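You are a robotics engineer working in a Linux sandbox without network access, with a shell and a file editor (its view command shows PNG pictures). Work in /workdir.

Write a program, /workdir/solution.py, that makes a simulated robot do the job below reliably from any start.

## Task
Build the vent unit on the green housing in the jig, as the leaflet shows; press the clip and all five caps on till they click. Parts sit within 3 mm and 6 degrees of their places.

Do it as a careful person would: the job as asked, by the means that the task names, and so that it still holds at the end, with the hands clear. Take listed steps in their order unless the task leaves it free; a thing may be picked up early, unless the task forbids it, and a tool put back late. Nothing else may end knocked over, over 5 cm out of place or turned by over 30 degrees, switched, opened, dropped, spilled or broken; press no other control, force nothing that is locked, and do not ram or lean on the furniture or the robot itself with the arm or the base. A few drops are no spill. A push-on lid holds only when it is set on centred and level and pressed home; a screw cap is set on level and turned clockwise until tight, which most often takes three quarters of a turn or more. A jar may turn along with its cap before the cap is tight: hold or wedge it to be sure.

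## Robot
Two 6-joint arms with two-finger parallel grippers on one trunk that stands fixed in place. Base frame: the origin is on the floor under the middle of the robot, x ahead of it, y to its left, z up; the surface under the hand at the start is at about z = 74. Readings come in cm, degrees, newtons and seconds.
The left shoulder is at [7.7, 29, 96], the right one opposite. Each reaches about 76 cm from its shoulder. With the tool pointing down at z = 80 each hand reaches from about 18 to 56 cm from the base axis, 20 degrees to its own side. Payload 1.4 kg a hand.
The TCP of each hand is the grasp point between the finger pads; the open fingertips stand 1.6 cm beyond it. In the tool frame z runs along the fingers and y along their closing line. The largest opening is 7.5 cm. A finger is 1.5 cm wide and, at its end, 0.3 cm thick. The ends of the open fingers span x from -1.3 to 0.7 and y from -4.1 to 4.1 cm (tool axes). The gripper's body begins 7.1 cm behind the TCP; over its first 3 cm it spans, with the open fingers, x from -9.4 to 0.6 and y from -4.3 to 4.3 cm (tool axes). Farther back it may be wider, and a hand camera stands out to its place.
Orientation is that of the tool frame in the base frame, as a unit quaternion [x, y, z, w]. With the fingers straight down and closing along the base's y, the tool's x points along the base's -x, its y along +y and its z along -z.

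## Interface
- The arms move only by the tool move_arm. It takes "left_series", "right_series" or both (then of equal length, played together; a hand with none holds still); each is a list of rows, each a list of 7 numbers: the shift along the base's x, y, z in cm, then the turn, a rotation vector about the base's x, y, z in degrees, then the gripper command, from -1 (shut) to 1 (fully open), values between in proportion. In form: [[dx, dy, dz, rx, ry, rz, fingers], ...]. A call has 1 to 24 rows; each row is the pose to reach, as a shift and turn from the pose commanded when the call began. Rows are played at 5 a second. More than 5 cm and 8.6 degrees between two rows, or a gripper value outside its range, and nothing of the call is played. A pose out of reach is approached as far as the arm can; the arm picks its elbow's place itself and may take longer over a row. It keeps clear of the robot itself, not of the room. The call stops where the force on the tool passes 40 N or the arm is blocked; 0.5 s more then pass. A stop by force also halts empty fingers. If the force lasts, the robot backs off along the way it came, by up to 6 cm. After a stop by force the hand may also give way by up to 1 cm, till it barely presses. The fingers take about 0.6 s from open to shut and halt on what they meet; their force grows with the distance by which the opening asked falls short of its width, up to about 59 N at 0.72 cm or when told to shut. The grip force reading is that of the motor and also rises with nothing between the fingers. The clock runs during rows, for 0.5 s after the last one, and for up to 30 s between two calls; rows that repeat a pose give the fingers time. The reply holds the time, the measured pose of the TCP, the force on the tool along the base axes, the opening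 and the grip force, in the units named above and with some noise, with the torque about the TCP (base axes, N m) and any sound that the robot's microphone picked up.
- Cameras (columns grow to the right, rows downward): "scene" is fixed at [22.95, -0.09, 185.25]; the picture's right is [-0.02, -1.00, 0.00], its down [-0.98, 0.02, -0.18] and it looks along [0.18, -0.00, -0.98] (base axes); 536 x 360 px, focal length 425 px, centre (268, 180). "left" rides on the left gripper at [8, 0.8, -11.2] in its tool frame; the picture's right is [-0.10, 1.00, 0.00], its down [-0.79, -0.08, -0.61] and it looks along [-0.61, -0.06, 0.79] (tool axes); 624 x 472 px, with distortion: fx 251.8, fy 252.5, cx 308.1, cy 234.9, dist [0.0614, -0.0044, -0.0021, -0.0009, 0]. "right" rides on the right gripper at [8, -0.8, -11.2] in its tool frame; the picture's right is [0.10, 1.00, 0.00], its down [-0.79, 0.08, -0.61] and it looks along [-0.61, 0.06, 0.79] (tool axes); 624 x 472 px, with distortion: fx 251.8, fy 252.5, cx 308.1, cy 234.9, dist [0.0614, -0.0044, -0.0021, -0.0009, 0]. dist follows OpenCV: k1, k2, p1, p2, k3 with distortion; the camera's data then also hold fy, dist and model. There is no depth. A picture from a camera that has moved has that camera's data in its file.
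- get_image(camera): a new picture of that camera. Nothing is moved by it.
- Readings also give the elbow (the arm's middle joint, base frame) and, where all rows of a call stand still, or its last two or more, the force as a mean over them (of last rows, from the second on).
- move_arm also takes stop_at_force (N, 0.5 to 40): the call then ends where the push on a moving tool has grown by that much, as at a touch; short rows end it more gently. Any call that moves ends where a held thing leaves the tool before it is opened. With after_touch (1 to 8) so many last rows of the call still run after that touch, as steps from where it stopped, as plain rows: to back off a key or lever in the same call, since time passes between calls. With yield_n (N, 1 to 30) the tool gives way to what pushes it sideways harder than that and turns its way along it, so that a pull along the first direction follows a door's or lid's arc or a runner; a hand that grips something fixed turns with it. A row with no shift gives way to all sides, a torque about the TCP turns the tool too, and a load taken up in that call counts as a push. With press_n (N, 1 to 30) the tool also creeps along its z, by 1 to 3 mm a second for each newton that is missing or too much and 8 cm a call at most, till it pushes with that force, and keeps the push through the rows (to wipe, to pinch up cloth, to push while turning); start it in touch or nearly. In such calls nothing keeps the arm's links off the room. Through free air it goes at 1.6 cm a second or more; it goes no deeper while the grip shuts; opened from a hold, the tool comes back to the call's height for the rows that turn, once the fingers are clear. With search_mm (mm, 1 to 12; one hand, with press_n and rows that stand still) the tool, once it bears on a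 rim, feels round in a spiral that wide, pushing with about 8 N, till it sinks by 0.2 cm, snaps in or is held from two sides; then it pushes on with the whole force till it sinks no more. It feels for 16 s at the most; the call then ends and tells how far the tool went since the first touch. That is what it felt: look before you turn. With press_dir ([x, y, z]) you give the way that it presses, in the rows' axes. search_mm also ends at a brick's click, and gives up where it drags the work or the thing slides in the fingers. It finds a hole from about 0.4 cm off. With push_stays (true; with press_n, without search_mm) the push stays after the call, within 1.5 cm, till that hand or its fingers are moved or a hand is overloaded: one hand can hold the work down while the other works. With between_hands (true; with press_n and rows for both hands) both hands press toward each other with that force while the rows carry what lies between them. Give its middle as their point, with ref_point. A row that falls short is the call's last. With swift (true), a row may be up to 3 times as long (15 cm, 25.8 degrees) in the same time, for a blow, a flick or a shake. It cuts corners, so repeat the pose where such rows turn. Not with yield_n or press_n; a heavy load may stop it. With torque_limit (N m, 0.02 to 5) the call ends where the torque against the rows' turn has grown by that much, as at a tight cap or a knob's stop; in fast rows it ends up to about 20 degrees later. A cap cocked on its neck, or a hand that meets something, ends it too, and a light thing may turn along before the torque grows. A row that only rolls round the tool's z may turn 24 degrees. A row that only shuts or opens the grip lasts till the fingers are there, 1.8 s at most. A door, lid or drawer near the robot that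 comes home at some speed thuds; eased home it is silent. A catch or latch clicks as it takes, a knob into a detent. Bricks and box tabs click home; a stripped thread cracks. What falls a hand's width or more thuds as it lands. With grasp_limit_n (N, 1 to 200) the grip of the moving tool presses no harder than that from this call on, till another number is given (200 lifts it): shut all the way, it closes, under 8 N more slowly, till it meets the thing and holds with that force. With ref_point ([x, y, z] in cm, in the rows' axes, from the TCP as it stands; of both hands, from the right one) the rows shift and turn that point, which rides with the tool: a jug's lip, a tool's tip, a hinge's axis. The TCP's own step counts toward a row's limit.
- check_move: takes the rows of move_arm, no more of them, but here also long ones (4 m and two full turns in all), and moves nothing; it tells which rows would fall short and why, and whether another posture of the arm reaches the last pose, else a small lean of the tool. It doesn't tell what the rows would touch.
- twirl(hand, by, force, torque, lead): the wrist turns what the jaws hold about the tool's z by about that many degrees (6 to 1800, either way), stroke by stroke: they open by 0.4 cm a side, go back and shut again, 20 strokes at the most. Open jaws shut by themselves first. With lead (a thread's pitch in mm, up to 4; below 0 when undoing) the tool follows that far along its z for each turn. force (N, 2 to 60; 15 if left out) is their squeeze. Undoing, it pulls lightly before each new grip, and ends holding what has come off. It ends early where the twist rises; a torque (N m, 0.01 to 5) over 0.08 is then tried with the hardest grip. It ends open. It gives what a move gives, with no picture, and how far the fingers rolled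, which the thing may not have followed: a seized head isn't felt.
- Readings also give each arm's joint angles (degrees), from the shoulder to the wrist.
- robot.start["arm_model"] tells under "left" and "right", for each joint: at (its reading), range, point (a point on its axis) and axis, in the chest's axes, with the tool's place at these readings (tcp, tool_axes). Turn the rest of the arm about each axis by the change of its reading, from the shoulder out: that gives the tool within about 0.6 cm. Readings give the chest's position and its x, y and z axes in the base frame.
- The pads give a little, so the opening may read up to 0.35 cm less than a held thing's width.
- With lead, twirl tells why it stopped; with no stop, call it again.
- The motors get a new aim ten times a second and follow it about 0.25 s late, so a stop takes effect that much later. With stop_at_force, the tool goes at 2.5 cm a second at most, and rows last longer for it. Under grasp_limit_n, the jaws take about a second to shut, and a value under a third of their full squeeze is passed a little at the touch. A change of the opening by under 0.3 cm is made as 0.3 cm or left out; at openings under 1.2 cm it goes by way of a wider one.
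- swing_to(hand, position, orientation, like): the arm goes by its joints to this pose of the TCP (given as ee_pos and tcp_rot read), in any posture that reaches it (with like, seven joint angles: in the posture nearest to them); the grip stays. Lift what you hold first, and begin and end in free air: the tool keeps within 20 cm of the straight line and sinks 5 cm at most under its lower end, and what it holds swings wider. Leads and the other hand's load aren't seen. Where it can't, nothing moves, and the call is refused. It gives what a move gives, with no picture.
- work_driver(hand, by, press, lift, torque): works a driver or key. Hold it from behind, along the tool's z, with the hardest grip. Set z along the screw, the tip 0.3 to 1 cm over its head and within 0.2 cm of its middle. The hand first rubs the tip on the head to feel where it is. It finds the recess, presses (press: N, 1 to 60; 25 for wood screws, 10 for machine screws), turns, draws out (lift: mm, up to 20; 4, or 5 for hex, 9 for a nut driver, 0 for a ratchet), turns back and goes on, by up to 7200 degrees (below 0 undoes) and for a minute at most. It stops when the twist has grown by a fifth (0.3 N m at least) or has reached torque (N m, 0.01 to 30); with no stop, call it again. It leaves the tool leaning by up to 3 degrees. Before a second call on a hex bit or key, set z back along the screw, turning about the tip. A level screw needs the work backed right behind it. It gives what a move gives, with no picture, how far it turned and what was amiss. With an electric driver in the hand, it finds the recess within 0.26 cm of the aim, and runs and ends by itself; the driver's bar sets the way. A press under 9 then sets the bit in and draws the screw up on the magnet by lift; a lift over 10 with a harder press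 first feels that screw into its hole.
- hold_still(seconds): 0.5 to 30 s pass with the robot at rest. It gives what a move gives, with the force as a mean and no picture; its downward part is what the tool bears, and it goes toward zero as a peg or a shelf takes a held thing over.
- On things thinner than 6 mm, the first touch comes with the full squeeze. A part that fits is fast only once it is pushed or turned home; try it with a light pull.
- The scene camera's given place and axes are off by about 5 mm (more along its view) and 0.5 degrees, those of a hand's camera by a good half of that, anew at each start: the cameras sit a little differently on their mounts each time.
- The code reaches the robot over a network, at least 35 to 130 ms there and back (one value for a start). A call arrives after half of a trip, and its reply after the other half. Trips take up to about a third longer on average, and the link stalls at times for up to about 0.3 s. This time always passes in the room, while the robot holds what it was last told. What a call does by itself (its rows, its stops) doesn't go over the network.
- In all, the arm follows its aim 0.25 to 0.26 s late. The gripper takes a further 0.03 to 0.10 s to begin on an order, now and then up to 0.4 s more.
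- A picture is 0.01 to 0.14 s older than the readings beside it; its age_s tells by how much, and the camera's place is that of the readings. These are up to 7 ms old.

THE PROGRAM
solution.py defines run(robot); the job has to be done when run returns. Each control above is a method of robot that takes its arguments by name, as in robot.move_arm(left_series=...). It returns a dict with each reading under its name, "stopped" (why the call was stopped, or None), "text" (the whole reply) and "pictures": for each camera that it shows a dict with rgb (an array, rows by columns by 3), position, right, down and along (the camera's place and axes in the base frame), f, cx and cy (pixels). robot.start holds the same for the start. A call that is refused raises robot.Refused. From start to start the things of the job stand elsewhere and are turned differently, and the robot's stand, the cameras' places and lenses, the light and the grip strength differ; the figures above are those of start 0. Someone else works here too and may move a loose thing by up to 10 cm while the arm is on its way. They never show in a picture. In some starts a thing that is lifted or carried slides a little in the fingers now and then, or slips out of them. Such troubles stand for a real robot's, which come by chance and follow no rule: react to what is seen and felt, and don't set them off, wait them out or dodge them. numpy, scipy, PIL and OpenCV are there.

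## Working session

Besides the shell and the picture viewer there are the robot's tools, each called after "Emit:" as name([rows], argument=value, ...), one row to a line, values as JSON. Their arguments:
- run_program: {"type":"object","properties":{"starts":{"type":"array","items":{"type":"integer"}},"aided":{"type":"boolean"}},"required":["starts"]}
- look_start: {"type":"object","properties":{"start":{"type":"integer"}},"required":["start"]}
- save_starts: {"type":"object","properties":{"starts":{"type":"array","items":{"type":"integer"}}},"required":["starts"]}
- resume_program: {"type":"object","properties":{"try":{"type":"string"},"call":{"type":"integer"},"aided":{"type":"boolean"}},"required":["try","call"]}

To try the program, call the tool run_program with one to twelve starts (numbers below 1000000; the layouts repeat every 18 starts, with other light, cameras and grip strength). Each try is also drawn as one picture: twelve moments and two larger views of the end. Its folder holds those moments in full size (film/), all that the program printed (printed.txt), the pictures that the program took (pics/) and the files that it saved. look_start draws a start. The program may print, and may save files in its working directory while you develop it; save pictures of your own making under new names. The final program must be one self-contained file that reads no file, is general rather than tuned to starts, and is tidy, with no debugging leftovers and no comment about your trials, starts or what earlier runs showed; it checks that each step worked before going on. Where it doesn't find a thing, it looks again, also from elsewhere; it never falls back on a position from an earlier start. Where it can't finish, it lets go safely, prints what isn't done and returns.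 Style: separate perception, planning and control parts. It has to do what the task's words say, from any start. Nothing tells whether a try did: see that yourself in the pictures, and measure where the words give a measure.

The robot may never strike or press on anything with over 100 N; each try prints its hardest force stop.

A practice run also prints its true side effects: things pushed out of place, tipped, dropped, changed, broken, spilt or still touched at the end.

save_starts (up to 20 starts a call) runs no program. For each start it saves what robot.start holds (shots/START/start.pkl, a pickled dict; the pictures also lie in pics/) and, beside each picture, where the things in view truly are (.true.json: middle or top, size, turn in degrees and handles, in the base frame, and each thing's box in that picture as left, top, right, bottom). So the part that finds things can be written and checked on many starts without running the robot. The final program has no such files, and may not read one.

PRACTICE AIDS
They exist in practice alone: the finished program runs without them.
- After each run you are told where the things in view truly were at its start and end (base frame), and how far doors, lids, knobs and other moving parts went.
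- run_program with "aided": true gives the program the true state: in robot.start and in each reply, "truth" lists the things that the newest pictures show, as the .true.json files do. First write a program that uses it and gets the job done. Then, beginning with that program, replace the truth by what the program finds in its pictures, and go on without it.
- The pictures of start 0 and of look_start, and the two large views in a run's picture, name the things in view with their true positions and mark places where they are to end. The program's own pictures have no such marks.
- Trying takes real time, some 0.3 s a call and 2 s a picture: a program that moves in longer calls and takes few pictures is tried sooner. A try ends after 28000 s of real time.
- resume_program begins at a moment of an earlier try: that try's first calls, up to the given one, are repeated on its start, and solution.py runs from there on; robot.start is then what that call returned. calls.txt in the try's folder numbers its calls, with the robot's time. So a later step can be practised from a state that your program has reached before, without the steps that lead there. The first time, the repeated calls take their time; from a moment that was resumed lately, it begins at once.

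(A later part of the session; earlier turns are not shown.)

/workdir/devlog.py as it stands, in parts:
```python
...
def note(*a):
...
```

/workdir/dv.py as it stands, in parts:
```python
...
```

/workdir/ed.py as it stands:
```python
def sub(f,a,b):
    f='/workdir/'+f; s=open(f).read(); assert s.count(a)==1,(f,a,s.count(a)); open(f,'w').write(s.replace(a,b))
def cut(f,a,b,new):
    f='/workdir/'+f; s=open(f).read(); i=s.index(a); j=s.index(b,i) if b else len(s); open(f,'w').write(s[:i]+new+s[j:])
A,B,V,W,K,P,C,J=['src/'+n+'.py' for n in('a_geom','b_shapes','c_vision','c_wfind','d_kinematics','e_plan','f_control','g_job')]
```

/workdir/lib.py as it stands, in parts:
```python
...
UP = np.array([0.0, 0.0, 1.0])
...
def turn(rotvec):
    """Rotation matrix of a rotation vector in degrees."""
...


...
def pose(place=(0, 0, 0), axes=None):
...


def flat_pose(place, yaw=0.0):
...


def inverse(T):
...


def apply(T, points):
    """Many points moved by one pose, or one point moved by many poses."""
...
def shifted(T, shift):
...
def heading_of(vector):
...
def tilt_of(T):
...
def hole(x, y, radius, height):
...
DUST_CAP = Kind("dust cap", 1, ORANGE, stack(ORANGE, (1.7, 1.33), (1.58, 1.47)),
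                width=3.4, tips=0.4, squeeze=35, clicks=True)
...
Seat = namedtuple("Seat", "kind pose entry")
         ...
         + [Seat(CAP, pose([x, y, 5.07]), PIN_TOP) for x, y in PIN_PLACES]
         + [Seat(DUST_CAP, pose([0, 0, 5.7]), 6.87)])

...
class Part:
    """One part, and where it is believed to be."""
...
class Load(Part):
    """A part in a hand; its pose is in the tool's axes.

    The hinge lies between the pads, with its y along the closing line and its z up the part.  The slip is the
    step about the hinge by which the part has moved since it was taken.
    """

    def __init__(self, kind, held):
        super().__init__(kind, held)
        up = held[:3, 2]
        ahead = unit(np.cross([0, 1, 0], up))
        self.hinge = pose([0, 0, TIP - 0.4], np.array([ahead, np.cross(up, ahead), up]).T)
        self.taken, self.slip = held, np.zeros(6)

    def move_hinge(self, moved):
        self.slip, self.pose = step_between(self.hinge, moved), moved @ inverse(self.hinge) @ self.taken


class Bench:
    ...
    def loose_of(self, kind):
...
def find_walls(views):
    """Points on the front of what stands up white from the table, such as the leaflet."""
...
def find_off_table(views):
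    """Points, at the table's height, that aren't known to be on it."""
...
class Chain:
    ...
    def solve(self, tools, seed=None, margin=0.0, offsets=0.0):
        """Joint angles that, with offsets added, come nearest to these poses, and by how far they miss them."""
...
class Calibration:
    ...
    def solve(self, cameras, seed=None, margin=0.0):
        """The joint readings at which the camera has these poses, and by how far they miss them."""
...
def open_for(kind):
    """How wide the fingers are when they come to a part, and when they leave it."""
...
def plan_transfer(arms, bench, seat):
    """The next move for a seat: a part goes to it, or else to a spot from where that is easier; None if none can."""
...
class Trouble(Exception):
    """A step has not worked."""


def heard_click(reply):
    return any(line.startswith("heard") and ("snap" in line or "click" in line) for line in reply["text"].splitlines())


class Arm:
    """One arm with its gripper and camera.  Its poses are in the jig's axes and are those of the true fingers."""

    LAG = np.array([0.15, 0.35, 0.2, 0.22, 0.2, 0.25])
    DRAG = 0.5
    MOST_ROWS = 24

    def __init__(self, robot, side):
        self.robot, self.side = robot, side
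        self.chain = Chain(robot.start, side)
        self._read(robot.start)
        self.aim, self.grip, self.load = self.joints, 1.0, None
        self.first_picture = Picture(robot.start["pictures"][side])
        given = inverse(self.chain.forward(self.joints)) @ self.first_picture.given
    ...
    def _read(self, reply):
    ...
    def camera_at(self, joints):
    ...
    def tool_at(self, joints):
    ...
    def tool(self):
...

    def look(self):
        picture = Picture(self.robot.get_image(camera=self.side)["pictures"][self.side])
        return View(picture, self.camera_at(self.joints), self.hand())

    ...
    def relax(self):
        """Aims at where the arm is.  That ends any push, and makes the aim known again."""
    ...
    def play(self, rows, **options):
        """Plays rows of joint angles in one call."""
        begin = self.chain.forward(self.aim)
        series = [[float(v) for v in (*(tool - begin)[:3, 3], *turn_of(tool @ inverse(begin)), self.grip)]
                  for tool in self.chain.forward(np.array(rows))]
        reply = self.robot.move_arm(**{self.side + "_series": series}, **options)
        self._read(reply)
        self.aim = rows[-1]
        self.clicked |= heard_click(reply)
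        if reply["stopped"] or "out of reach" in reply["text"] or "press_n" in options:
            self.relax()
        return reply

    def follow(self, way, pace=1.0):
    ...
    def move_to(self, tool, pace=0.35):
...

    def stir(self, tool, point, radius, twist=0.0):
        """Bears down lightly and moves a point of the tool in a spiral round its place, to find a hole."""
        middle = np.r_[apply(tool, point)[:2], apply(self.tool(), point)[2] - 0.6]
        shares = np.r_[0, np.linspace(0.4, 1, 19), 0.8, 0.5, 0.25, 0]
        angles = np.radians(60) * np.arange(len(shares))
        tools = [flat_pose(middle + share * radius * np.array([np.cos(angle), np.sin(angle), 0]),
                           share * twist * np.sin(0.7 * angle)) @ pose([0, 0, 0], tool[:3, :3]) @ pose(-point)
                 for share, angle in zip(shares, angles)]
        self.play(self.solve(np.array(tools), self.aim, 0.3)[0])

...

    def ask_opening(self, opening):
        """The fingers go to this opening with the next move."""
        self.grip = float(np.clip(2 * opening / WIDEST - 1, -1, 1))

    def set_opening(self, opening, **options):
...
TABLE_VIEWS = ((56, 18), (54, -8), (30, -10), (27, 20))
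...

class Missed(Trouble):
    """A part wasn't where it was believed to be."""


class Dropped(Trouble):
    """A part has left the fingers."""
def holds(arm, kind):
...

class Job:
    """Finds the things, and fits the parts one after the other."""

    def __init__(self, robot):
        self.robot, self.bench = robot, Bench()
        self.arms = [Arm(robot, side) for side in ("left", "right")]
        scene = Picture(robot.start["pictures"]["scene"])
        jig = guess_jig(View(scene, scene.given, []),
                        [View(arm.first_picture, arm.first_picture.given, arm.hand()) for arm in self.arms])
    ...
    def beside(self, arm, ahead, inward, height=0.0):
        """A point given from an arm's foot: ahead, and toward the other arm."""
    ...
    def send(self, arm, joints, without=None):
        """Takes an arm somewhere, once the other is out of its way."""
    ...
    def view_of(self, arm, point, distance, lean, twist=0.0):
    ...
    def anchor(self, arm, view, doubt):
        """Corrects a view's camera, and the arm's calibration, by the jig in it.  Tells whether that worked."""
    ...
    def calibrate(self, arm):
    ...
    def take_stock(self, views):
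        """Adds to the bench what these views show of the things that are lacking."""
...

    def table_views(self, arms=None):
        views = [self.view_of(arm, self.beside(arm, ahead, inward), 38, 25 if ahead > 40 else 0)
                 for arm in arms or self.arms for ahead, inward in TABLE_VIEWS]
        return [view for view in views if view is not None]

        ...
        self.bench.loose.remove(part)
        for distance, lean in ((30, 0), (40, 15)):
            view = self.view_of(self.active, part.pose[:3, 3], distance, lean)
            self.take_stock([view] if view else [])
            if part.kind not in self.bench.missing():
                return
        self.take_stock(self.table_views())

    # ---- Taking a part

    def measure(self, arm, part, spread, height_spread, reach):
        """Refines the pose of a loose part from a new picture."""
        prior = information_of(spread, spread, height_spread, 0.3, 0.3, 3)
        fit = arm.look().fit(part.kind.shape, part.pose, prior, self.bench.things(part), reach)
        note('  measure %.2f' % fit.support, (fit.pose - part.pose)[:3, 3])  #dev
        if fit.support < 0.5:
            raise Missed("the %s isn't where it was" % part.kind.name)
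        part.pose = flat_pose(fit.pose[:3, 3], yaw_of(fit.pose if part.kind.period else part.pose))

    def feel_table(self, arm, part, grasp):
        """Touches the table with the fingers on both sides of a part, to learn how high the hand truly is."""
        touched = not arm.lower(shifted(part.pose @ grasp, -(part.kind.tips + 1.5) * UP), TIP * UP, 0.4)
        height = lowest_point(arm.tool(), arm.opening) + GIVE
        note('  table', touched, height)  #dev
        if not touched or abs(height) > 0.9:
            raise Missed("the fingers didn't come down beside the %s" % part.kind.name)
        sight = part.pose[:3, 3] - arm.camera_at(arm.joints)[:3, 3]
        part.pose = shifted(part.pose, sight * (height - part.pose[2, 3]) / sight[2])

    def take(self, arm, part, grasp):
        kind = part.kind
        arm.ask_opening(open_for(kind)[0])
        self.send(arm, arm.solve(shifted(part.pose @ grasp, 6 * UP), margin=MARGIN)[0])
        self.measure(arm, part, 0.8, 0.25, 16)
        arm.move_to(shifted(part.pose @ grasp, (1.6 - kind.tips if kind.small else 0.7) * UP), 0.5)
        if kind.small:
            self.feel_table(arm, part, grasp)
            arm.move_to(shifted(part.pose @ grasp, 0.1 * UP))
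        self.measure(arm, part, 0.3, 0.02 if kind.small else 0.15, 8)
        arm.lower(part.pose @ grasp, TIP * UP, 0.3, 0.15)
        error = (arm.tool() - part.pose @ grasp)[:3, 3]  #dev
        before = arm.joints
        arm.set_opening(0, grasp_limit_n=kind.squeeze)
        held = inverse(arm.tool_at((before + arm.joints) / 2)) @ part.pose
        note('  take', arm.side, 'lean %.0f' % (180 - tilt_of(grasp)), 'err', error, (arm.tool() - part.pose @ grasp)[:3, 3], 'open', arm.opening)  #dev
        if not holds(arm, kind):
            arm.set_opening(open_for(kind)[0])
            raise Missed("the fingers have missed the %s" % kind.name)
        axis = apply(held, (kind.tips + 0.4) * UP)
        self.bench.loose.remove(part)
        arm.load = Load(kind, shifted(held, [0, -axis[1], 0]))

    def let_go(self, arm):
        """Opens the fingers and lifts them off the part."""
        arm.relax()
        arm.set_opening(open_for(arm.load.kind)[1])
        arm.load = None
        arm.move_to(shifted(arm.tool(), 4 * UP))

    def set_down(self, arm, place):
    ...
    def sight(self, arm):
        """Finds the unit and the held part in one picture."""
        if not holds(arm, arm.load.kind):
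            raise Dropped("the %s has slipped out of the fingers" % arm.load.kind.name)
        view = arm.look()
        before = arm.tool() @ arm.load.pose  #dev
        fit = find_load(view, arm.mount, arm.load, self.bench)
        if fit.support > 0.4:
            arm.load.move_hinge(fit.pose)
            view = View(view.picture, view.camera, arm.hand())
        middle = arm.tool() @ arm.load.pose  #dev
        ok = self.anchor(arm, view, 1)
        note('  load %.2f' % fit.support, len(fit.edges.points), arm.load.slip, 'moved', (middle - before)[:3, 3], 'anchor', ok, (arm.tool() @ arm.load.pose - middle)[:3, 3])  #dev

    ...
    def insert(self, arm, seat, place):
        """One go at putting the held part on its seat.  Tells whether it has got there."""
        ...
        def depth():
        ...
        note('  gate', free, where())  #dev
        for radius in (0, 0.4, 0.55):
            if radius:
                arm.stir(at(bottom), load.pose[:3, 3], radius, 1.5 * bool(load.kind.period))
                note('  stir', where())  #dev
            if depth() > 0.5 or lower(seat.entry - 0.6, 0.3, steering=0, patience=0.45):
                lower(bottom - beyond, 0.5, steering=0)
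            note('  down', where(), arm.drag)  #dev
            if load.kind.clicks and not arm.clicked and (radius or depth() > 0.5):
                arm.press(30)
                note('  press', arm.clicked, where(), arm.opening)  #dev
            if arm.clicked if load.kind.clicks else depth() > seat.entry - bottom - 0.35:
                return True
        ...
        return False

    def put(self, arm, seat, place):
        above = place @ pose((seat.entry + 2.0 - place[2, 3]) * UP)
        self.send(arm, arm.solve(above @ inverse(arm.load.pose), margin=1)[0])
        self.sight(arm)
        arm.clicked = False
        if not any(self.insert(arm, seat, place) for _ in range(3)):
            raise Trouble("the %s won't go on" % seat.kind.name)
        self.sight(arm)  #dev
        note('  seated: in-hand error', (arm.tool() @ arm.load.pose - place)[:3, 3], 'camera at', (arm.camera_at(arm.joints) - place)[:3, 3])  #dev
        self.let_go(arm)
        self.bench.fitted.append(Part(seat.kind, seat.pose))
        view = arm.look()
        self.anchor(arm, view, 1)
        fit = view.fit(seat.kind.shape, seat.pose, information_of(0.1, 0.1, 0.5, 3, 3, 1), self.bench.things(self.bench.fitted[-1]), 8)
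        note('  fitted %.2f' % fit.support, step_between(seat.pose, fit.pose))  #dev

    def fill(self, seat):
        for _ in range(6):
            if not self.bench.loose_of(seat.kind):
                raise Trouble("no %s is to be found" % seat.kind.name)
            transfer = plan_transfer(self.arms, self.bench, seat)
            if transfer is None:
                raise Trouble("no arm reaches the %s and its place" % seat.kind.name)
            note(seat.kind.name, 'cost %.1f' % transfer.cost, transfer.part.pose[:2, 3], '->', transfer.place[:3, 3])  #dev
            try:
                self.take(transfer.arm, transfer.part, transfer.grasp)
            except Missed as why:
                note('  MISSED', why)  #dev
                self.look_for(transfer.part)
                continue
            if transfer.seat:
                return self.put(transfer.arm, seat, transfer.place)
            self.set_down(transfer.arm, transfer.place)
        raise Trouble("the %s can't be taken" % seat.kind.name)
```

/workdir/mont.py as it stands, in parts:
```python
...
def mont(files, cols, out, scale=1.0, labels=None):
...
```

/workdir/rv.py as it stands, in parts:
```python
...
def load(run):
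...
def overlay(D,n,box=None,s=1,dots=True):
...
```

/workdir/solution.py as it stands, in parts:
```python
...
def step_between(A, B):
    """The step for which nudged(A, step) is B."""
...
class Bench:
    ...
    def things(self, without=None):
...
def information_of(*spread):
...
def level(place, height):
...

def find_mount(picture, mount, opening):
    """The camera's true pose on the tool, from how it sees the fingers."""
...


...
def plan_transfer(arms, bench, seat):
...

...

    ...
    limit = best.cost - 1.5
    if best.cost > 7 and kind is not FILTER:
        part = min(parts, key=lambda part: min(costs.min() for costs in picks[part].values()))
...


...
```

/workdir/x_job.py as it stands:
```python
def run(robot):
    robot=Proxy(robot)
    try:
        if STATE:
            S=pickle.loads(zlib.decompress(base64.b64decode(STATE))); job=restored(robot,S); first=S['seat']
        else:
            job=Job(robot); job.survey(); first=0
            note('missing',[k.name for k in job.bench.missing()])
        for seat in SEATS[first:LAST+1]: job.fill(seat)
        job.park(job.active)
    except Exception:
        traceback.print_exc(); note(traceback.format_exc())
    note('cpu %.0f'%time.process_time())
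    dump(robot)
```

```bash
cd /workdir && cp -r src src_bak1 && cat > e1.py <<'EOF'
from ed import *
sub(B,'Seat(DUST_CAP, pose([0, 0, 5.7]), 6.87)','Seat(DUST_CAP, pose([0, 0, 5.85]), 6.87)')
sub(C,'''    """A step has not worked."""

''','''    """A step has not worked."""


class Lost(Trouble):
    """A part isn't where it was believed to be: at this point."""

    def __init__(self, why, point):
        super().__init__(why)
        self.point = point

''')
sub(C,'''    DRAG = 0.5
''','''    STIFFNESS = np.array([80, 80, 80, 10, 10, 10])
    DRAG = 0.5
''')
sub(C,'''    def look(self):
''','''    def holds(self, kind):
        return -0.35 < self.opening - kind.width < 0.2

    def look(self):
''')
sub(C,'''        if reply["stopped"] or "out of reach" in reply["text"] or "press_n" in options:
            self.relax()
        return reply
''','''        if reply["stopped"] or "out of reach" in reply["text"]:
            self.relax()
            self._read(self.robot.hold_still(seconds=1))
        if self.load and not self.holds(self.load.kind):
            load, self.load = self.load, None
            raise Lost("the %s has slipped out of the fingers" % load.kind.name, (self.tool() @ load.pose)[:3, 3])
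        return reply
''')
cut(C,'    def stir(self','    def ask_opening','''    def bearing(self, point, force):
        """By how much the soft joints have to be aimed off to push a point of the tool straight down with a force."""
        heights = np.array([apply(self.tool_at(self.joints + 0.1 * axis), point)[2] for axis in np.eye(6)])
        levers = (heights - apply(self.tool(), point)[2]) / 100 / np.radians(0.1)
        return -np.degrees(force * levers / self.STIFFNESS)

    def stir(self, tool, point, radius, twist=0.0):
        """Bears down lightly and moves a point of the tool in a spiral round its place, to find a hole."""
        middle = np.r_[apply(tool, point)[:2], apply(self.tool(), point)[2]]
        shares = np.r_[0, np.linspace(0.4, 1, 19), 0.8, 0.5, 0.25, 0]
        angles = np.radians(60) * np.arange(len(shares))
        tools = [flat_pose(middle + share * radius * np.array([np.cos(angle), np.sin(angle), 0]),
                           share * twist * np.sin(0.7 * angle)) @ pose([0, 0, 0], tool[:3, :3]) @ pose(-point)
                 for share, angle in zip(shares, angles)]
        self.play(self.solve(np.array(tools), self.aim, 0.3)[0] + self.bearing(point, 2.5))

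    def press(self, point, forces):
        """Pushes a point of the tool straight down, harder and harder, till it clicks or begins to slide aside."""
        rest, start = self.joints, apply(self.tool(), point)
        for force in forces:
            reply = self.play(np.linspace(self.aim, rest + self.bearing(point, force), 4)[1:])
            slid = np.linalg.norm((apply(self.tool(), point) - start)[:2])
            note('    push', force, self.clicked, apply(self.tool(), point) - start, np.array(reply[self.side + '_contact_force']))  #dev
            if self.clicked or reply["stopped"] or slid > 0.5:
                break
        self.play(np.linspace(self.aim, rest, 7)[1:])

''')
cut(J,'class Missed','class Job','''# Pushes, in newtons, with which a part is pressed on.
PUSHES = (6, 8, 10, 12, 14, 16, 18, 20, 22, 24, 26, 28, 30, 34)
# By how much the goes at a seat aim beside it: along the hand's heading, and across.
SHIFTS = ((0, 0), (0, 0), (0.13, 0), (-0.13, 0), (0, 0.13), (0, -0.13))


class Stuck(Exception):
    """The job can't be finished."""


''')
cut(J,'    def table_views','    # ---- Taking a part','''    def table_spots(self, arm, distance):
        return [(arm, self.beside(arm, ahead, inward), distance, 25 if ahead > 40 else 0) for ahead, inward in TABLE_VIEWS]

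    def survey(self):
        views = []
        for arm in self.arms[::-1]:
            views += self.calibrate(arm)
            views += filter(None, (self.view_of(*spot) for spot in self.table_spots(arm, 38)))
        self.bench.walls, self.bench.off_table = find_walls(views), find_off_table(views)
        self.take_stock(views)

    def search(self, kind, point=None):
        """Looks for one more part of a kind: round a point, then all over the table, and then from nearer by."""
        known = len(self.bench.loose_of(kind))
        spots = [] if point is None else [(self.active, point * [1, 1, 0], *view) for view in ((30, 0), (40, 15))]
        spots += [spot for distance in (38, 27) for arm in self.arms for spot in self.table_spots(arm, distance)]
        for view in filter(None, (self.view_of(*spot) for spot in spots)):
            self.take_stock([view])
            if len(self.bench.loose_of(kind)) > known:
                return True
        return False

''')
sub(J,'''            raise Missed("the %s isn't where it was" % part.kind.name)
''','''            raise self.forget(part, "the %s isn't where it was")
''')
sub(J,'''            raise Missed("the fingers didn't come down beside the %s" % part.kind.name)
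''','''            raise self.forget(part, "the fingers didn't come down beside the %s")
''')
sub(J,'''    def measure(self''','''    def forget(self, part, why):
        self.bench.loose.remove(part)
        return Lost(why % part.kind.name, part.pose[:3, 3])

    def measure(self''')
sub(J,'''        before = arm.joints
        arm.set_opening(0, grasp_limit_n=kind.squeeze)
        held = inverse(arm.tool_at((before + arm.joints) / 2)) @ part.pose
''','''        arm.set_opening(0, grasp_limit_n=kind.squeeze)
        held = inverse(arm.tool()) @ part.pose
''')
sub(J,'''        if not holds(arm, kind):
            arm.set_opening(open_for(kind)[0])
            raise Missed("the fingers have missed the %s" % kind.name)
''','''        if not arm.holds(kind):
            arm.set_opening(open_for(kind)[0])
            raise self.forget(part, "the fingers have missed the %s")
''')
sub(J,'''        arm.load = Load(kind, shifted(held, [0, -axis[1], 0]))
''','''        arm.load = Load(kind, shifted(held, [0, -axis[1], 0]), part.pose)
''')
sub(J,'''        arm.set_opening(open_for(arm.load.kind)[1])
        arm.load = None
''','''        load, arm.load = arm.load, None
        arm.set_opening(open_for(load.kind)[1])
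''')
sub(J,'''        if not holds(arm, arm.load.kind):
            raise Dropped("the %s has slipped out of the fingers" % arm.load.kind.name)
''','')
sub(B,'''    def __init__(self, kind, held):
        super().__init__(kind, held)
''','''    def __init__(self, kind, held, origin):
        super().__init__(kind, held)
        self.origin = origin
''')
sub(B,'''step about the hinge by which the part has moved since it was taken.''','''step about the hinge by which the part has moved since it was taken from its origin.''')
sub(J,'''            if load.kind.clicks and not arm.clicked and (radius or depth() > 0.5):
                arm.press(30)
''','''            if load.kind.clicks and not arm.clicked and depth() > seat.entry - bottom - 0.6:
                arm.press(load.pose[:3, 3], PUSHES)
''')
cut(J,'    def put(self',None,'''    def put(self, arm, seat, place):
        above = place @ pose((seat.entry + 2.0 - place[2, 3]) * UP)
        self.send(arm, arm.solve(above @ inverse(arm.load.pose), margin=1)[0])
        self.sight(arm)
        arm.clicked = False
        ahead = turn([0, 0, heading_of(arm.tool()[:3, 1]) - 90])
        if not any(self.insert(arm, seat, shifted(place, ahead @ [*shift, 0])) for shift in SHIFTS):
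            raise Trouble("the %s won't go on" % seat.kind.name)
        self.sight(arm)  #dev
        note('  seated: in-hand error', (arm.tool() @ arm.load.pose - place)[:3, 3], 'camera at', (arm.camera_at(arm.joints) - place)[:3, 3])  #dev
        self.let_go(arm)

    def is_filled(self, arm, seat):
        """Looks whether a part sits on a seat: from where the hand is, and then from elsewhere."""
        for outlook in (None, (22, 15, 35), (22, 15, -35)):
            view = arm.look() if outlook is None else self.view_of(arm, seat.pose[:3, 3], *outlook)
            if view and is_on_seat(view, seat, self.bench, lambda view: self.anchor(arm, view, 1 if outlook is None else 2)):
                return True
        return False

    def advance(self, seat):
        """Makes one move for a seat.  Tells whether that has filled it."""
        kind = seat.kind
        if not self.bench.loose_of(kind) and not self.search(kind):
            raise Stuck("no %s is to be found" % kind.name)
        transfer = plan_transfer(self.arms, self.bench, seat)
        if transfer is None:
            raise Stuck("no arm reaches the %s and its place" % kind.name)
        note(kind.name, 'cost %.1f' % transfer.cost, transfer.part.pose[:2, 3], '->', transfer.place[:3, 3], 'tilt %.0f' % tilt_of(transfer.place))  #dev
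        arm = transfer.arm
        self.take(arm, transfer.part, transfer.grasp)
        if not transfer.seat:
            self.set_down(arm, transfer.place)
            return False
        self.put(arm, seat, transfer.place)
        if not self.is_filled(arm, seat) and not arm.clicked:
            raise Lost("the %s doesn't sit on its place" % kind.name, seat.pose[:3, 3])
        return True

    def free_hand(self):
        """Lifts the hand at work clear, and sets down what it still holds."""
        arm = self.active
        arm.move_to(shifted(arm.tool(), 3 * UP))
        if arm.load:
            self.set_down(arm, arm.load.origin)

    def fill(self, seat):
        """Brings a part to a seat, and begins anew where a step doesn't work."""
        for _ in range(8):
            try:
                if self.advance(seat):
                    return self.bench.fitted.append(Part(seat.kind, seat.pose))
            except Trouble as trouble:
                print("Beginning this step anew:", trouble)
                note('  TROUBLE', trouble)  #dev
                self.free_hand()
                if isinstance(trouble, Lost):
                    self.search(seat.kind, trouble.point)
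        raise Stuck("the %s can't be fitted" % seat.kind.name)
''')
EOF
python3 e1.py && grep -n "is_on_seat" -r src | head
```

```text
src/g_job.py:262:            if view and is_on_seat(view, seat, self.bench, lambda view: self.anchor(arm, view, 1 if outlook is None else 2)):
```

```bash
cd /workdir && cat > e2.py <<'EOF'
from ed import *
cut(J,'    def is_filled','    def advance','''    def confirm(self, arm, part):
        """Looks whether a fitted part sits on its place: from where the hand is, and then from elsewhere."""
        for twist in (0, 35, -35):
            view = self.view_of(arm, part.pose[:3, 3], 22, 15, twist) if twist else arm.look()
            if view:
                self.anchor(arm, view, 2 if twist else 1)
                if sits_well(view, part, self.bench):
                    return
        self.bench.fitted.remove(part)
        raise Lost("the %s doesn't sit on its place" % part.kind.name, part.pose[:3, 3])

''')
sub(J,'''        if not self.is_filled(arm, seat) and not arm.clicked:
            raise Lost("the %s doesn't sit on its place" % kind.name, seat.pose[:3, 3])
''','''        self.bench.fitted.append(Part(kind, seat.pose))
        if not kind.clicks:
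            self.confirm(arm, self.bench.fitted[-1])
''')
sub(J,'''                    return self.bench.fitted.append(Part(seat.kind, seat.pose))
''','''                    return
''')
sub(W,'''def find_mount(''','''def sits_well(view, part, bench):
    """Whether a view shows a fitted part on its place, all the way down and level."""
    fit = view.fit(part.kind.shape, part.pose, information_of(0.1, 0.1, 0.5, 3, 3, 1), bench.things(part), 8)
    step = step_between(part.pose, fit.pose)
    note('  fitted %.2f' % fit.support, step)  #dev
    return fit.support > 0.45 and np.abs(step[:3]).max() < 0.35 and np.abs(step[3:]).max() < 3


def find_mount(''')
sub(P,'best.cost > 7 and','best.cost > 5.5 and')
EOF
python3 e2.py && python3 mk.py 019 12 && python3 lint.py solution.py
```

```text
resume 019_start2 call 558
unused local most in __init__
unused local faces in __init__
unused local side in _hand_shape
unused local z in _hand_shape
unused local inner in _hand_shape
unused local outer in _hand_shape
unused local known in missing
unused local back in fit_edges
unused local back in seen_from
unused local free in rough_turn
unused local tool in find_mount
unused local prior in find_mount
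unused local yaws in grasps_of
unused local lean in grasps_of
unused local along in grasps_of
unused local around in plan_transfer
unused local at in timed
unused local begin in play
unused local middle in stir
unused ['__getattr__', 'os', 'TIP_FRONT']
long [978, 1198, 1450, 1564, 1624, 1658, 1718, 1740, 1778, 1790, 1797, 1798, 1807, 1811, 1819, 1827, 1828, 1829, 1834, 1837, 1847]
```

Emit:
resume_program(try="019_start2", call=558, aided=true)

```text
start 2: the program ran to its end; ended at 1048 s after 267 calls; force stops 0; side effects: none; picture: runs/020_start2/film.png
truly, at the start (base frame, cm): brass bush middle [35.5, 2.5, 75.2], turned 115.0 degrees; fan wheel middle [48.2, -4.7, 75.1], turned -178.0 degrees; pleated filter middle [50.8, 48.0, 76.9], turned 0.0 degrees; rubber damper middle [40.8, -17.5, 74.6], turned 46.0 degrees; pleated filter middle [50.8, 43.5, 76.9], turned 0.0 degrees; rubber damper middle [26.3, -15.0, 74.6], turned -62.0 degrees; pleated filter middle [50.8, 39.0, 76.9], turned 0.0 degrees; rubber damper middle [39.2, -27.7, 74.6], turned -15.0 degrees; pleated filter middle [50.8, 34.5, 76.9], turned 0.0 degrees; rubber damper middle [29.3, -3.1, 74.6], turned -69.0 degrees; slotted vent cover middle [34.4, 43.1, 75.0], turned -40.0 degrees; spindle clip middle [57.5, 15.6, 74.5], turned 48.0 degrees; corner cap middle [55.6, -34.7, 74.7], turned 149.0 degrees; corner cap middle [48.4, -28.2, 74.7], turned 64.0 degrees; corner cap middle [29.2, 2.4, 74.7], turned -79.0 degrees; corner cap middle [53.5, -21.3, 74.7], turned 142.0 degrees
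truly, at the end (base frame, cm): fan wheel middle [41.8, 15.3, 76.6], turned -157.0 degrees; pleated filter middle [35.5, 15.3, 76.9], turned -90.0 degrees; pleated filter middle [41.8, 21.6, 76.9], turned 0.0 degrees; rubber damper middle [47.4, 20.8, 78.2], turned -41.0 degrees; rubber damper middle [36.1, 20.8, 78.2], turned 34.0 degrees; slotted vent cover middle [41.8, 15.2, 79.8], turned -90.0 degrees; corner cap middle [36.2, 20.8, 79.8], turned -96.0 degrees; corner cap middle [36.2, 9.6, 79.8], turned 124.0 degrees; corner cap middle [47.4, 9.6, 79.8], turned -40.0 degrees; corner cap middle [47.4, 20.8, 79.8], turned -116.0 degrees; dust cap middle [41.8, 15.2, 80.6], turned 55.0 degrees; vent housing middle [41.8, 15.2, 77.4], turned -90.0 degrees
```

```bash
cd /workdir; cat runs/020*/notes.txt | cut -c1-200
```

```text
[c558 p0 t0] === seat 12
[c558 p0 t0] corner cap cost 2.2 [-12.61 -13.06] -> [ 5.6  -5.6   5.07] tilt 0
[c560 p1 t719]   measure 0.94 [-0.13 -0.26 -0.05]
[c568 p1 t728]   table True 0.29
[c570 p2 t730]   measure 0.87 [ 0.15 -0.02 -0.  ]
[c572 p2 t733]   take left lean 7 err [-0.12  0.04  0.07] [-0.14  0.03  0.07] open 1.48
[c574 p3 t736]   load 0.87 28 [ 0.01 -0.01  0.01 -0.   -0.57 -0.03] moved [ 0.01 -0.02  0.01] anchor True [ 0.03  0.   -0.05]
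[c580 p4 t742]   load 0.90 29 [ 0.01 -0.01  0.02 -0.06 -0.59 -0.03] moved [-0.    0.    0.01] anchor True [-0.04  0.01  0.02]
[c583 p4 t744]   gate True [ 0.01  0.01  6.32 -0.21 -0.09 -0.11]
[c589 p4 t750]   down [ 0.05 -0.06  5.33 -0.28 -0.19 -0.08] 0.48
[c590 p4 t751]     push 6 False [-0.07  0.   -0.05] [-1.1  0.9  7. ]
[c591 p4 t752]     push 8 False [-0.04  0.05 -0.11] [-0.5  0.4  8.3]
[c592 p4 t753]     reply move_arm heard: snap
[c592 p4 t753]     push 10 True [-0.09  0.05 -0.21] [ 0.5 -0.6  8.9]
[c593 p4 t755]   press True [-0.   -0.02  5.35 -0.37 -0.17 -0.05] 1.48
[c594 p5 t755]   load 0.78 30 [ 0.01 -0.01  0.02 -0.   -0.61 -0.01] moved [0.01 0.01 0.01] anchor False [0. 0. 0.]
[c594 p5 t755]   seated: in-hand error [ 0.01 -0.01  0.29] camera at [-7.9  5.5 12.9]
[c597 p5 t759] === seat 13
[c597 p5 t759] corner cap cost 2.2 [ 11.88 -37.21] -> [-12. -15.   0.] tilt 0
[c601 p6 t770]   measure 0.86 [-0.11  0.16 -0.03]
[c609 p6 t779]   table True 0.28
[c611 p7 t781]   measure 0.52 [ 0.13 -0.03 -0.  ]
[c616 p7 t786]   take right lean 14 err [0.07 0.02 0.01] [ 0.11  0.01 -0.09] open 1.46
[c628 p7 t803] corner cap cost 2.0 [-12.06 -14.97] -> [5.6  5.6  5.07] tilt 0
[c631 p8 t813]   measure 0.96 [ 0.14 -0.4  -0.05]
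[c639 p8 t822]   table True 0.34
[c641 p9 t824]   measure 0.91 [ 0.06 -0.09 -0.  ]
[c642 p9 t826]   take left lean 0 err [-0.1   0.07  0.02] [-0.16  0.14  0.01] open 1.48
[c644 p10 t830]   load 0.59 32 [-0.02 -0.01 -0.12  0.    0.54 -0.06] moved [-0.03 -0.01 -0.12] anchor True [ 0.03 -0.06 -0.24]
[c650 p11 t835]   load 0.52 31 [-0.03 -0.01 -0.12 -0.01  0.64 -0.07] moved [-0.01 -0.   -0.  ] anchor True [ 0.03  0.06 -0.09]
[c655 p11 t840]   gate True [-0.08  0.06  6.16 -0.05 -0.51 -0.09]
[c663 p11 t846]   down [ 0.19 -0.08  4.75 -0.16 -0.96 -0.08] 0.30
[c664 p11 t848]     push 6 False [-0.04  0.02 -0.  ] [-0.2  0.6  5.5]
[c665 p11 t849]     push 8 False [-0.04 -0.01 -0.04] [0.  0.4 6.5]
[c666 p11 t850]     reply move_arm heard: snap
[c666 p11 t850]     push 10 True [-0.    0.02 -0.18] [2.3 0.2 8.9]
[c667 p11 t852]   press True [ 0.16 -0.05  4.77 -0.1  -1.   -0.08] 1.48
[c668 p12 t852]   load 0.30 21 [-0.03 -0.01 -0.12 -0.01  0.64 -0.07] moved [0. 0. 0.] anchor True [ 0.13  0.03 -0.22]
[c668 p12 t852]   seated: in-hand error [ 0.3  -0.02 -0.52] camera at [-8.03  2.19 12.97]
[c671 p12 t857] === seat 14
[c671 p12 t857] corner cap cost 2.8 [  6.49 -44.45] -> [-5.6  -5.6   5.07] tilt 0
[c674 p13 t864]   measure 0.86 [ 0.21  0.37 -0.01]
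[c682 p13 t873]   table True 0.37
[c684 p14 t875]   measure 0.75 [ 0.24 -0.05 -0.  ]
[c689 p14 t880]   take right lean 14 err [-0.04 -0.05  0.01] [ 0.06 -0.02 -0.  ] open 1.49
[c691 p15 t884]   load 0.66 35 [-0.   -0.   -0.11  0.01 -0.01  0.  ] moved [-0.   -0.01 -0.11] anchor True [ 0.03  0.03 -0.03]
[c697 p16 t890]   load 0.64 37 [-0.   -0.   -0.11 -0.07 -0.06  0.01] moved [ 0.01  0.   -0.  ] anchor True [-0.07  0.08  0.05]
[c700 p16 t893]   gate True [-0.04  0.    6.29  0.11 -0.36  0.01]
[c706 p16 t898]   down [ 0.02  0.07  5.22  0.21 -0.36 -0.12] 0.37
[c707 p16 t900]     push 6 False [-0.08 -0.06 -0.05] [-0.9 -1.2  6. ]
[c708 p16 t901]     push 8 False [-0.05 -0.13 -0.13] [-2.7 -2.   7.4]
[c709 p16 t902]     reply move_arm heard: snap
[c709 p16 t902]     push 10 True [-0.15 -0.05 -0.18] [ 1.8  2.5 10.7]
[c710 p16 t904]   press True [-0.02  0.03  5.21  0.34 -0.26 -0.12] 1.49
[c711 p17 t904]   load 0.68 35 [ 0.01 -0.01 -0.11 -0.05 -0.28  0.01] moved [0.01 0.01 0.  ] anchor True [ 0.02 -0.03 -0.06]
[c711 p17 t904]   seated: in-hand error [0.01 0.02 0.08] camera at [-4.5  -9.67 11.26]
[c714 p17 t909] === seat 15
[c714 p17 t909] corner cap cost 2.4 [ 13.86 -50.96] -> [-12. -15.   0.] tilt 0
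[c716 p18 t914]   measure 0.91 [0.08 0.35 0.01]
[c724 p18 t923]   table True 0.37
[c726 p19 t925]   measure 0.71 [ 0.12 -0.06 -0.  ]
[c730 p19 t930]   take right lean 14 err [0.04 0.1  0.07] [ 0.21 -0.1   0.14] open 1.46
[c742 p19 t946] corner cap cost 1.7 [-12.   -14.97] -> [-5.6   5.6   5.07] tilt 0
[c745 p20 t956]   measure 0.96 [-0.01 -0.36 -0.05]
[c753 p20 t965]   table True 0.33
[c755 p21 t967]   measure 0.88 [ 0.08 -0.08 -0.  ]
[c761 p21 t973]   take left lean 0 err [ 0.02  0.04 -0.13] [-0.08  0.13 -0.25] open 1.48
[c763 p22 t977]   load 0.61 30 [-0.    0.   -0.11  0.01 -0.16  0.01] moved [-0.    0.   -0.11] anchor True [ 0.09 -0.04 -0.03]
[c769 p23 t983]   load 0.79 30 [-0.   -0.   -0.11  0.   -0.27 -0.  ] moved [ 0. -0.  0.] anchor True [-0.01  0.05 -0.01]
[c774 p23 t987]   gate True [-0.07  0.03  6.25 -0.16 -0.27  0.04]
[c780 p23 t992]   down [ 0.09  0.01  5.06 -0.23 -0.57  0.12] 0.30
[c781 p23 t993]     push 6 False [0.01 0.02 0.04] [-0.2  0.   6. ]
[c782 p23 t995]     push 8 False [0.01 0.03 0.01] [0.7 0.  7.8]
[c783 p23 t996]     push 10 False [-0.01 -0.02 -0.02] [ 1.2 -0.1  8.9]
[c784 p23 t997]     reply move_arm heard: snap
[c784 p23 t997]     push 12 True [-0.01 -0.04 -0.12] [ 0.3 -1.  10.3]
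[c785 p23 t999]   press True [ 0.04 -0.04  5.08 -0.27 -0.34  0.1 ] 1.48
[c786 p24 t999]   load 0.75 32 [ 0.    0.01 -0.12 -0.02 -0.33  0.05] moved [ 0.01  0.01 -0.01] anchor True [ 0.01 -0.   -0.03]
[c786 p24 t999]   seated: in-hand error [ 0.07 -0.03 -0.03] camera at [-7.38  3.57 13.39]
[c789 p24 t1003] === seat 16
[c789 p24 t1003] dust cap cost 2.5 [ -6.71 -27.78] -> [0.   0.   5.85] tilt 0
[c791 p25 t1008]   measure 0.95 [ 0.11 -0.49  0.04]
[c799 p25 t1017]   table True 0.53
[c801 p26 t1019]   measure 0.77 [ 0.09 -0.09 -0.01]
[c803 p26 t1022]   take left lean 14 err [-0.03  0.06  0.03] [ 0.11 -0.06  0.27] open 3.26
[c805 p27 t1026]   load 0.61 71 [ 0.13  0.04  0.32 -0.04  3.49 -0.08] moved [0.07 0.02 0.33] anchor True [ 0.06  0.05 -0.02]
[c811 p28 t1032]   load 0.68 73 [ 0.54  0.01 -0.14 -1.26 -1.4  -0.12] moved [ 0.5  -0.24 -0.43] anchor True [0.03 0.07 0.02]
[c814 p28 t1035]   gate True [ 0.11 -0.02  6.9  -3.32 -4.54  0.09]
[c820 p28 t1040]     reply move_arm heard: snap
[c820 p28 t1040]   down [ 0.15 -0.02  5.7  -3.18 -4.83  0.03] 0.31
[c821 p29 t1040]   load 0.73 75 [ 0.59  0.   -0.16 -1.04  1.64  0.05] moved [-0.01 -0.   -0.02] anchor True [-0.02 -0.04  0.09]
[c821 p29 t1040]   seated: in-hand error [ 0.11 -0.06 -0.07] camera at [-11.1    4.86  10.65]
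[c825 p29 t1048] cpu 15
```

```bash
cd /workdir && cat rv.py; python3 rv.py 020 10,11,12,27,28,29 p
```

```text
"""review helpers: python3 rv.py RUN first last [crop]"""
from dv import *
import json,sys,glob
HOUS={**{s:(51.8,5.3) for s in(0,3,5,11,16)},**{s:(41.8,15.3) for s in(1,2,6,9,14)},4:(56.8,.3),**{s:(51.8,10.3) for s in(7,8,10)},12:(51.8,.3),13:(51.8,.3),15:(46.8,15.3),17:(51.8,15.3)}
KN={k.name:k for k in KINDS}
def load(run):
    run=sorted(glob.glob(f'/workdir/runs/{run}*'))[0]; return pickle.load(open(run+'/log.pkl','rb'))
def pic_of(v):
    rgb=cv2.imdecode(v['png'],1); l=v['lens']; G=v['given']
    return Picture(dict(rgb=rgb,f=l['focal'][0],fy=l['focal'][1],cx=l['centre'][0]+.5,cy=l['centre'][1]+.5,dist=[l[k] for k in('k1','k2','p1','p2','k3')],position=G[:3,3],right=G[:3,0],down=G[:3,1],along=G[:3,2]))
def view_of(v,anchored=True):
    op=v['opening']
    th=[(hand_shape(op),np.eye(4))]+([(KN[v['load'][0]].shape,v['load'][1])] if v['load'] else [])
    return View(pic_of(v),v['anchored'] if anchored else v['camera'],seen_from(v['mount'],th))
def bench_of(b,D=None):
    B=Bench(); B.loose=[Part(KN[n],T) for n,T in b['loose']]; B.fitted=[Part(KN[n],T) for n,T in b['fitted']]; B.rack=b['rack']
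    if D: B.walls=D['walls']; B.off_table=D['off']
    return B
def overlay(D,n,box=None,s=1,dots=True):
    v=D['views'][n-1]; im=gam(cv2.imdecode(v['png'],1)[...,::-1].copy()); im=cv2.resize(im,None,fx=s,fy=s,interpolation=cv2.INTER_CUBIC)
    for f in D['fits'] if dots else []:
        if f['n']==n and (f['support']>.3 or f['name']=='jig'):
            for p,w,r in zip(f['uv'],f['w'],f['miss']):
                c=(0,255,255) if w>.2 and abs(r)<.7 else (0,0,255) if w>.2 else (255,0,255)
                cv2.circle(im,tuple(int(x) for x in np.round(((p+.5)*s-.5)*8)),6 if s<2 else 8,c,-1,cv2.LINE_AA,3)
    im=cv2.rotate(im,cv2.ROTATE_180)
    return im if box is None else im[box[1]*s:box[3]*s,box[0]*s:box[2]*s]
def sheet(D,ns,box=None,s=1,cols=4,scale=1,dots=True):
    mont([overlay(D,n,box,s,dots) for n in ns],cols,'/workdir/v/m.png',scale,['p%d c%d %s'%(n,D['views'][n-1]['call'],D['views'][n-1]['side'][0]) for n in ns])
def truth(s):
    T=json.load(open(f'/workdir/shots/{s%18}/pics/000_scene.true.json'))['things']
    for h in('left','right'):
        for t in json.load(open(f'/workdir/shots/{s%18}/pics/000_{h}.true.json'))['things']:
            if not any(t['centre']==u['centre'] for u in T): T.append(t)
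    return [(t['name'],np.array(t['centre'][:2])-HOUS[s%18]) for t in T]
if __name__=='__main__':
    D=load(sys.argv[1]); ns=[int(x) for x in sys.argv[2].split(',')] if ',' in sys.argv[2] else list(range(int(sys.argv[2]),min(int(sys.argv[3]),len(D['views']))+1))
    m=sys.argv[-1]
    if m=='c': sheet(D,ns,(190,170,430,370),2,3 if len(ns)<=9 else 4,1 if len(ns)<=9 else .8)
    elif m=='p': sheet(D,ns,(190,170,430,370),2,3 if len(ns)<=9 else 4,1 if len(ns)<=9 else .8,False)
    else: sheet(D,ns,None,1,4 if len(ns)>6 else 3 if len(ns)>4 else 2,.62 if len(ns)>6 else .8 if len(ns)>4 else 1)
```

View /workdir/v/m.png

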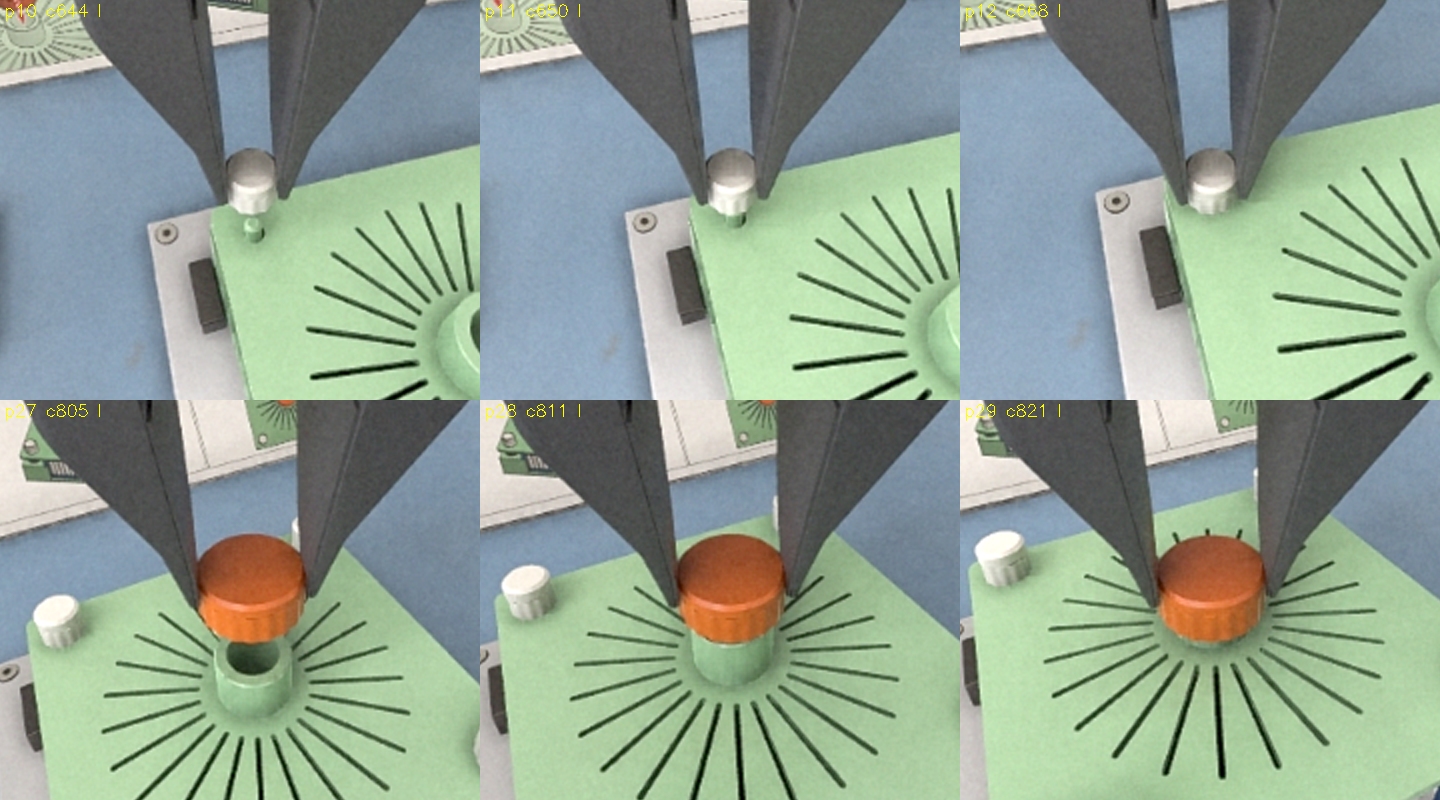

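```bash
cd /workdir && cat > t26.py <<'EOF'
from rv import *
ims=[];names=[]
for spec in sys.argv[1:]:
    run,ns=spec.split(':'); D=load(run)
    for n in map(int,ns.split(',')):
        ims.append(overlay(D,n,(240,210,380,330),3,True)); names.append(run+' p%d'%n)
mont(ims,4,'/workdir/v/m.png',1,names)
EOF
python3 t26.py 019:75,76,77,78 020:25,26,27,28; python3 t20.py 020 799 812 "dust cap" | cut -c1-200
```

```text
799 l 2 tool [ -6.78 -28.01   2.14] lead [-0.11  0.02 -1.64] F [0.6, 0.5, 5.6] w 5.38 (array([ -6.6, -27.7,   0.7]), 0)  
800 l 7 tool [ -7.   -27.43   2.35] lead [ 0.04 -0.15  0.37] F [-1.5, 0.8, 0.2] w 5.38 (array([ -6.6, -27.7,   0.7]), 0)  
802 l 1 tool [ -6.9  -27.61   2.63] lead [-0.   -0.1   0.13] F [-0.4, 1.1, 1.0] w 5.38 (array([ -6.6, -27.7,   0.7]), 0)  
803 l 3 tool [ -6.76 -27.73   2.88] lead [-0.14  0.03 -0.12] F [0.3, -1.4, -0.1] w 3.26 (array([ -6.5, -27.7,   0.8]), 0) {'grasp_limit_n': 35} 
804 l 18 tool [-0.28 -0.03 11.3 ] lead [ 0.1   0.1  -0.08] F [0.8, -0.9, 0.3] w 3.17 (array([ 0.4, -0.3,  9.6]), 0)  
806 l 8 tool [-0.41  0.16 10.88] lead [ 0.04 -0.08 -0.  ] F [1.7, -0.6, 0.4] w 3.17 (array([ 0.3, -0.2,  9.2]), 4)  
807 l 2 tool [-0.2   0.04 10.74] lead [-0.15  0.01 -0.32] F [-0.5, 1.0, 1.0] w 3.17 (array([ 0.5, -0.3,  9.1]), 4)  
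808 l 2 tool [-0.35  0.09 10.24] lead [-0.08 -0.02 -0.27] F [1.2, 0.1, 0.7] w 3.17 (array([ 0.4, -0.2,  8.6]), 4)  
809 l 2 tool [-0.36  0.08  9.85] lead [-0.09 -0.01 -0.33] F [0.3, -0.8, 0.3] w 3.17 (array([ 0.4, -0.3,  8.2]), 4)  
810 l 1 tool [-0.5   0.06  9.53] lead [ 0.05  0.02 -0.29] F [0.2, 0.6, -0.2] w 3.17 (array([ 0.2, -0.2,  7.9]), 4)  
812 l 1 tool [-0.5   0.24  9.44] lead [-0.12  0.01 -0.18] F [3.3, -0.1, 0.0] w 3.17 (array([ 0.2, -0.2,  7.7]), 4)  
```

View /workdir/v/m.png

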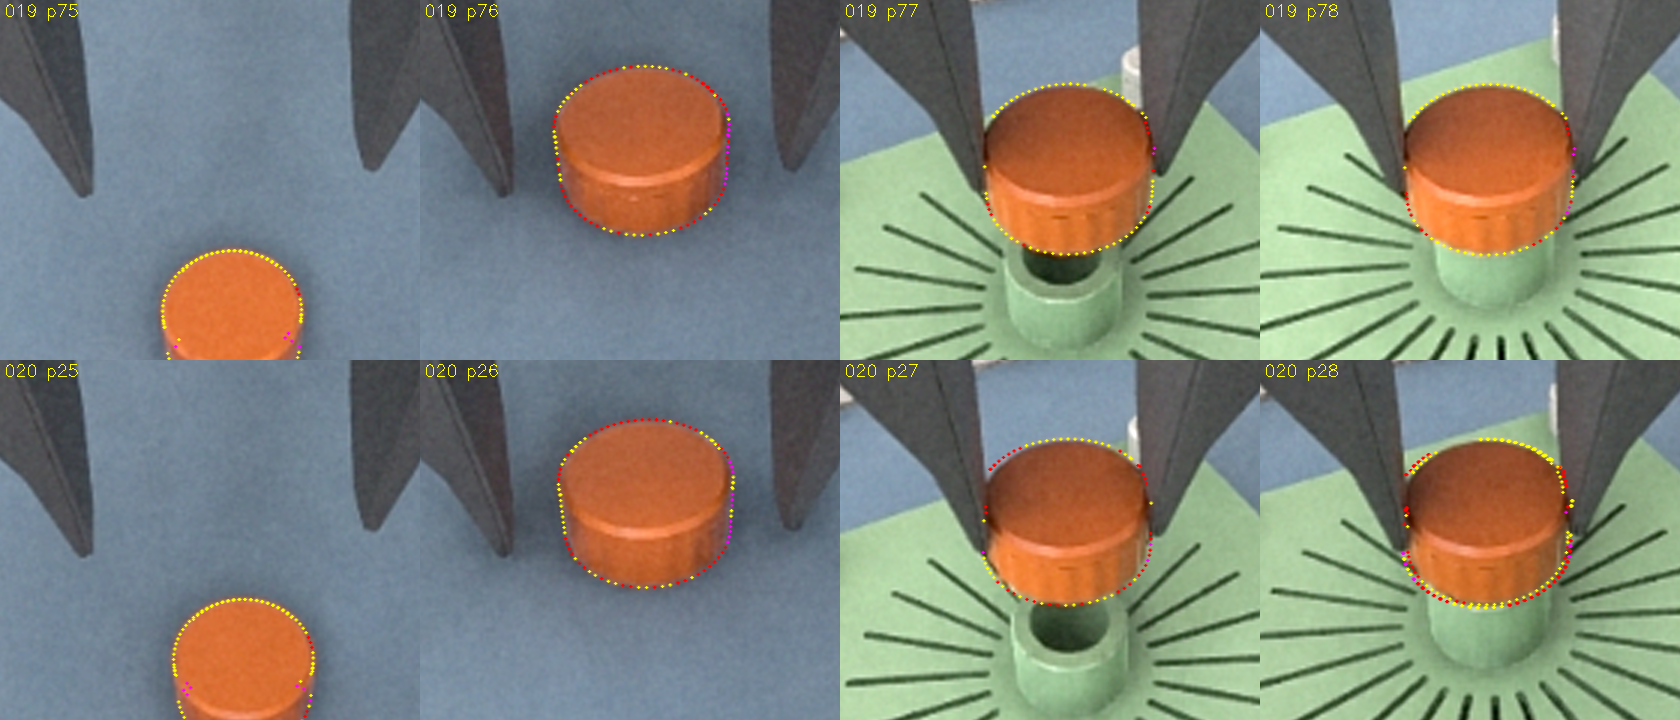

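```bash
cd /workdir && python3 - <<'EOF'
from rv import *
ims=[];names=[]
for run,n in (('019',37),('019',39),('019',51),('019',73),('020',5),('020',12)):
    D=load(run); ims.append(overlay(D,n)); f=[f for f in D['fits'] if f['n']==n and f['name']=='jig'][-1]; names.append('%s p%d %.2f %d'%(run,n,f['support'],len(f['uv'])))
mont(ims,3,'/workdir/v/m.png',.9,names)
EOF
```

```text
(no output)
```

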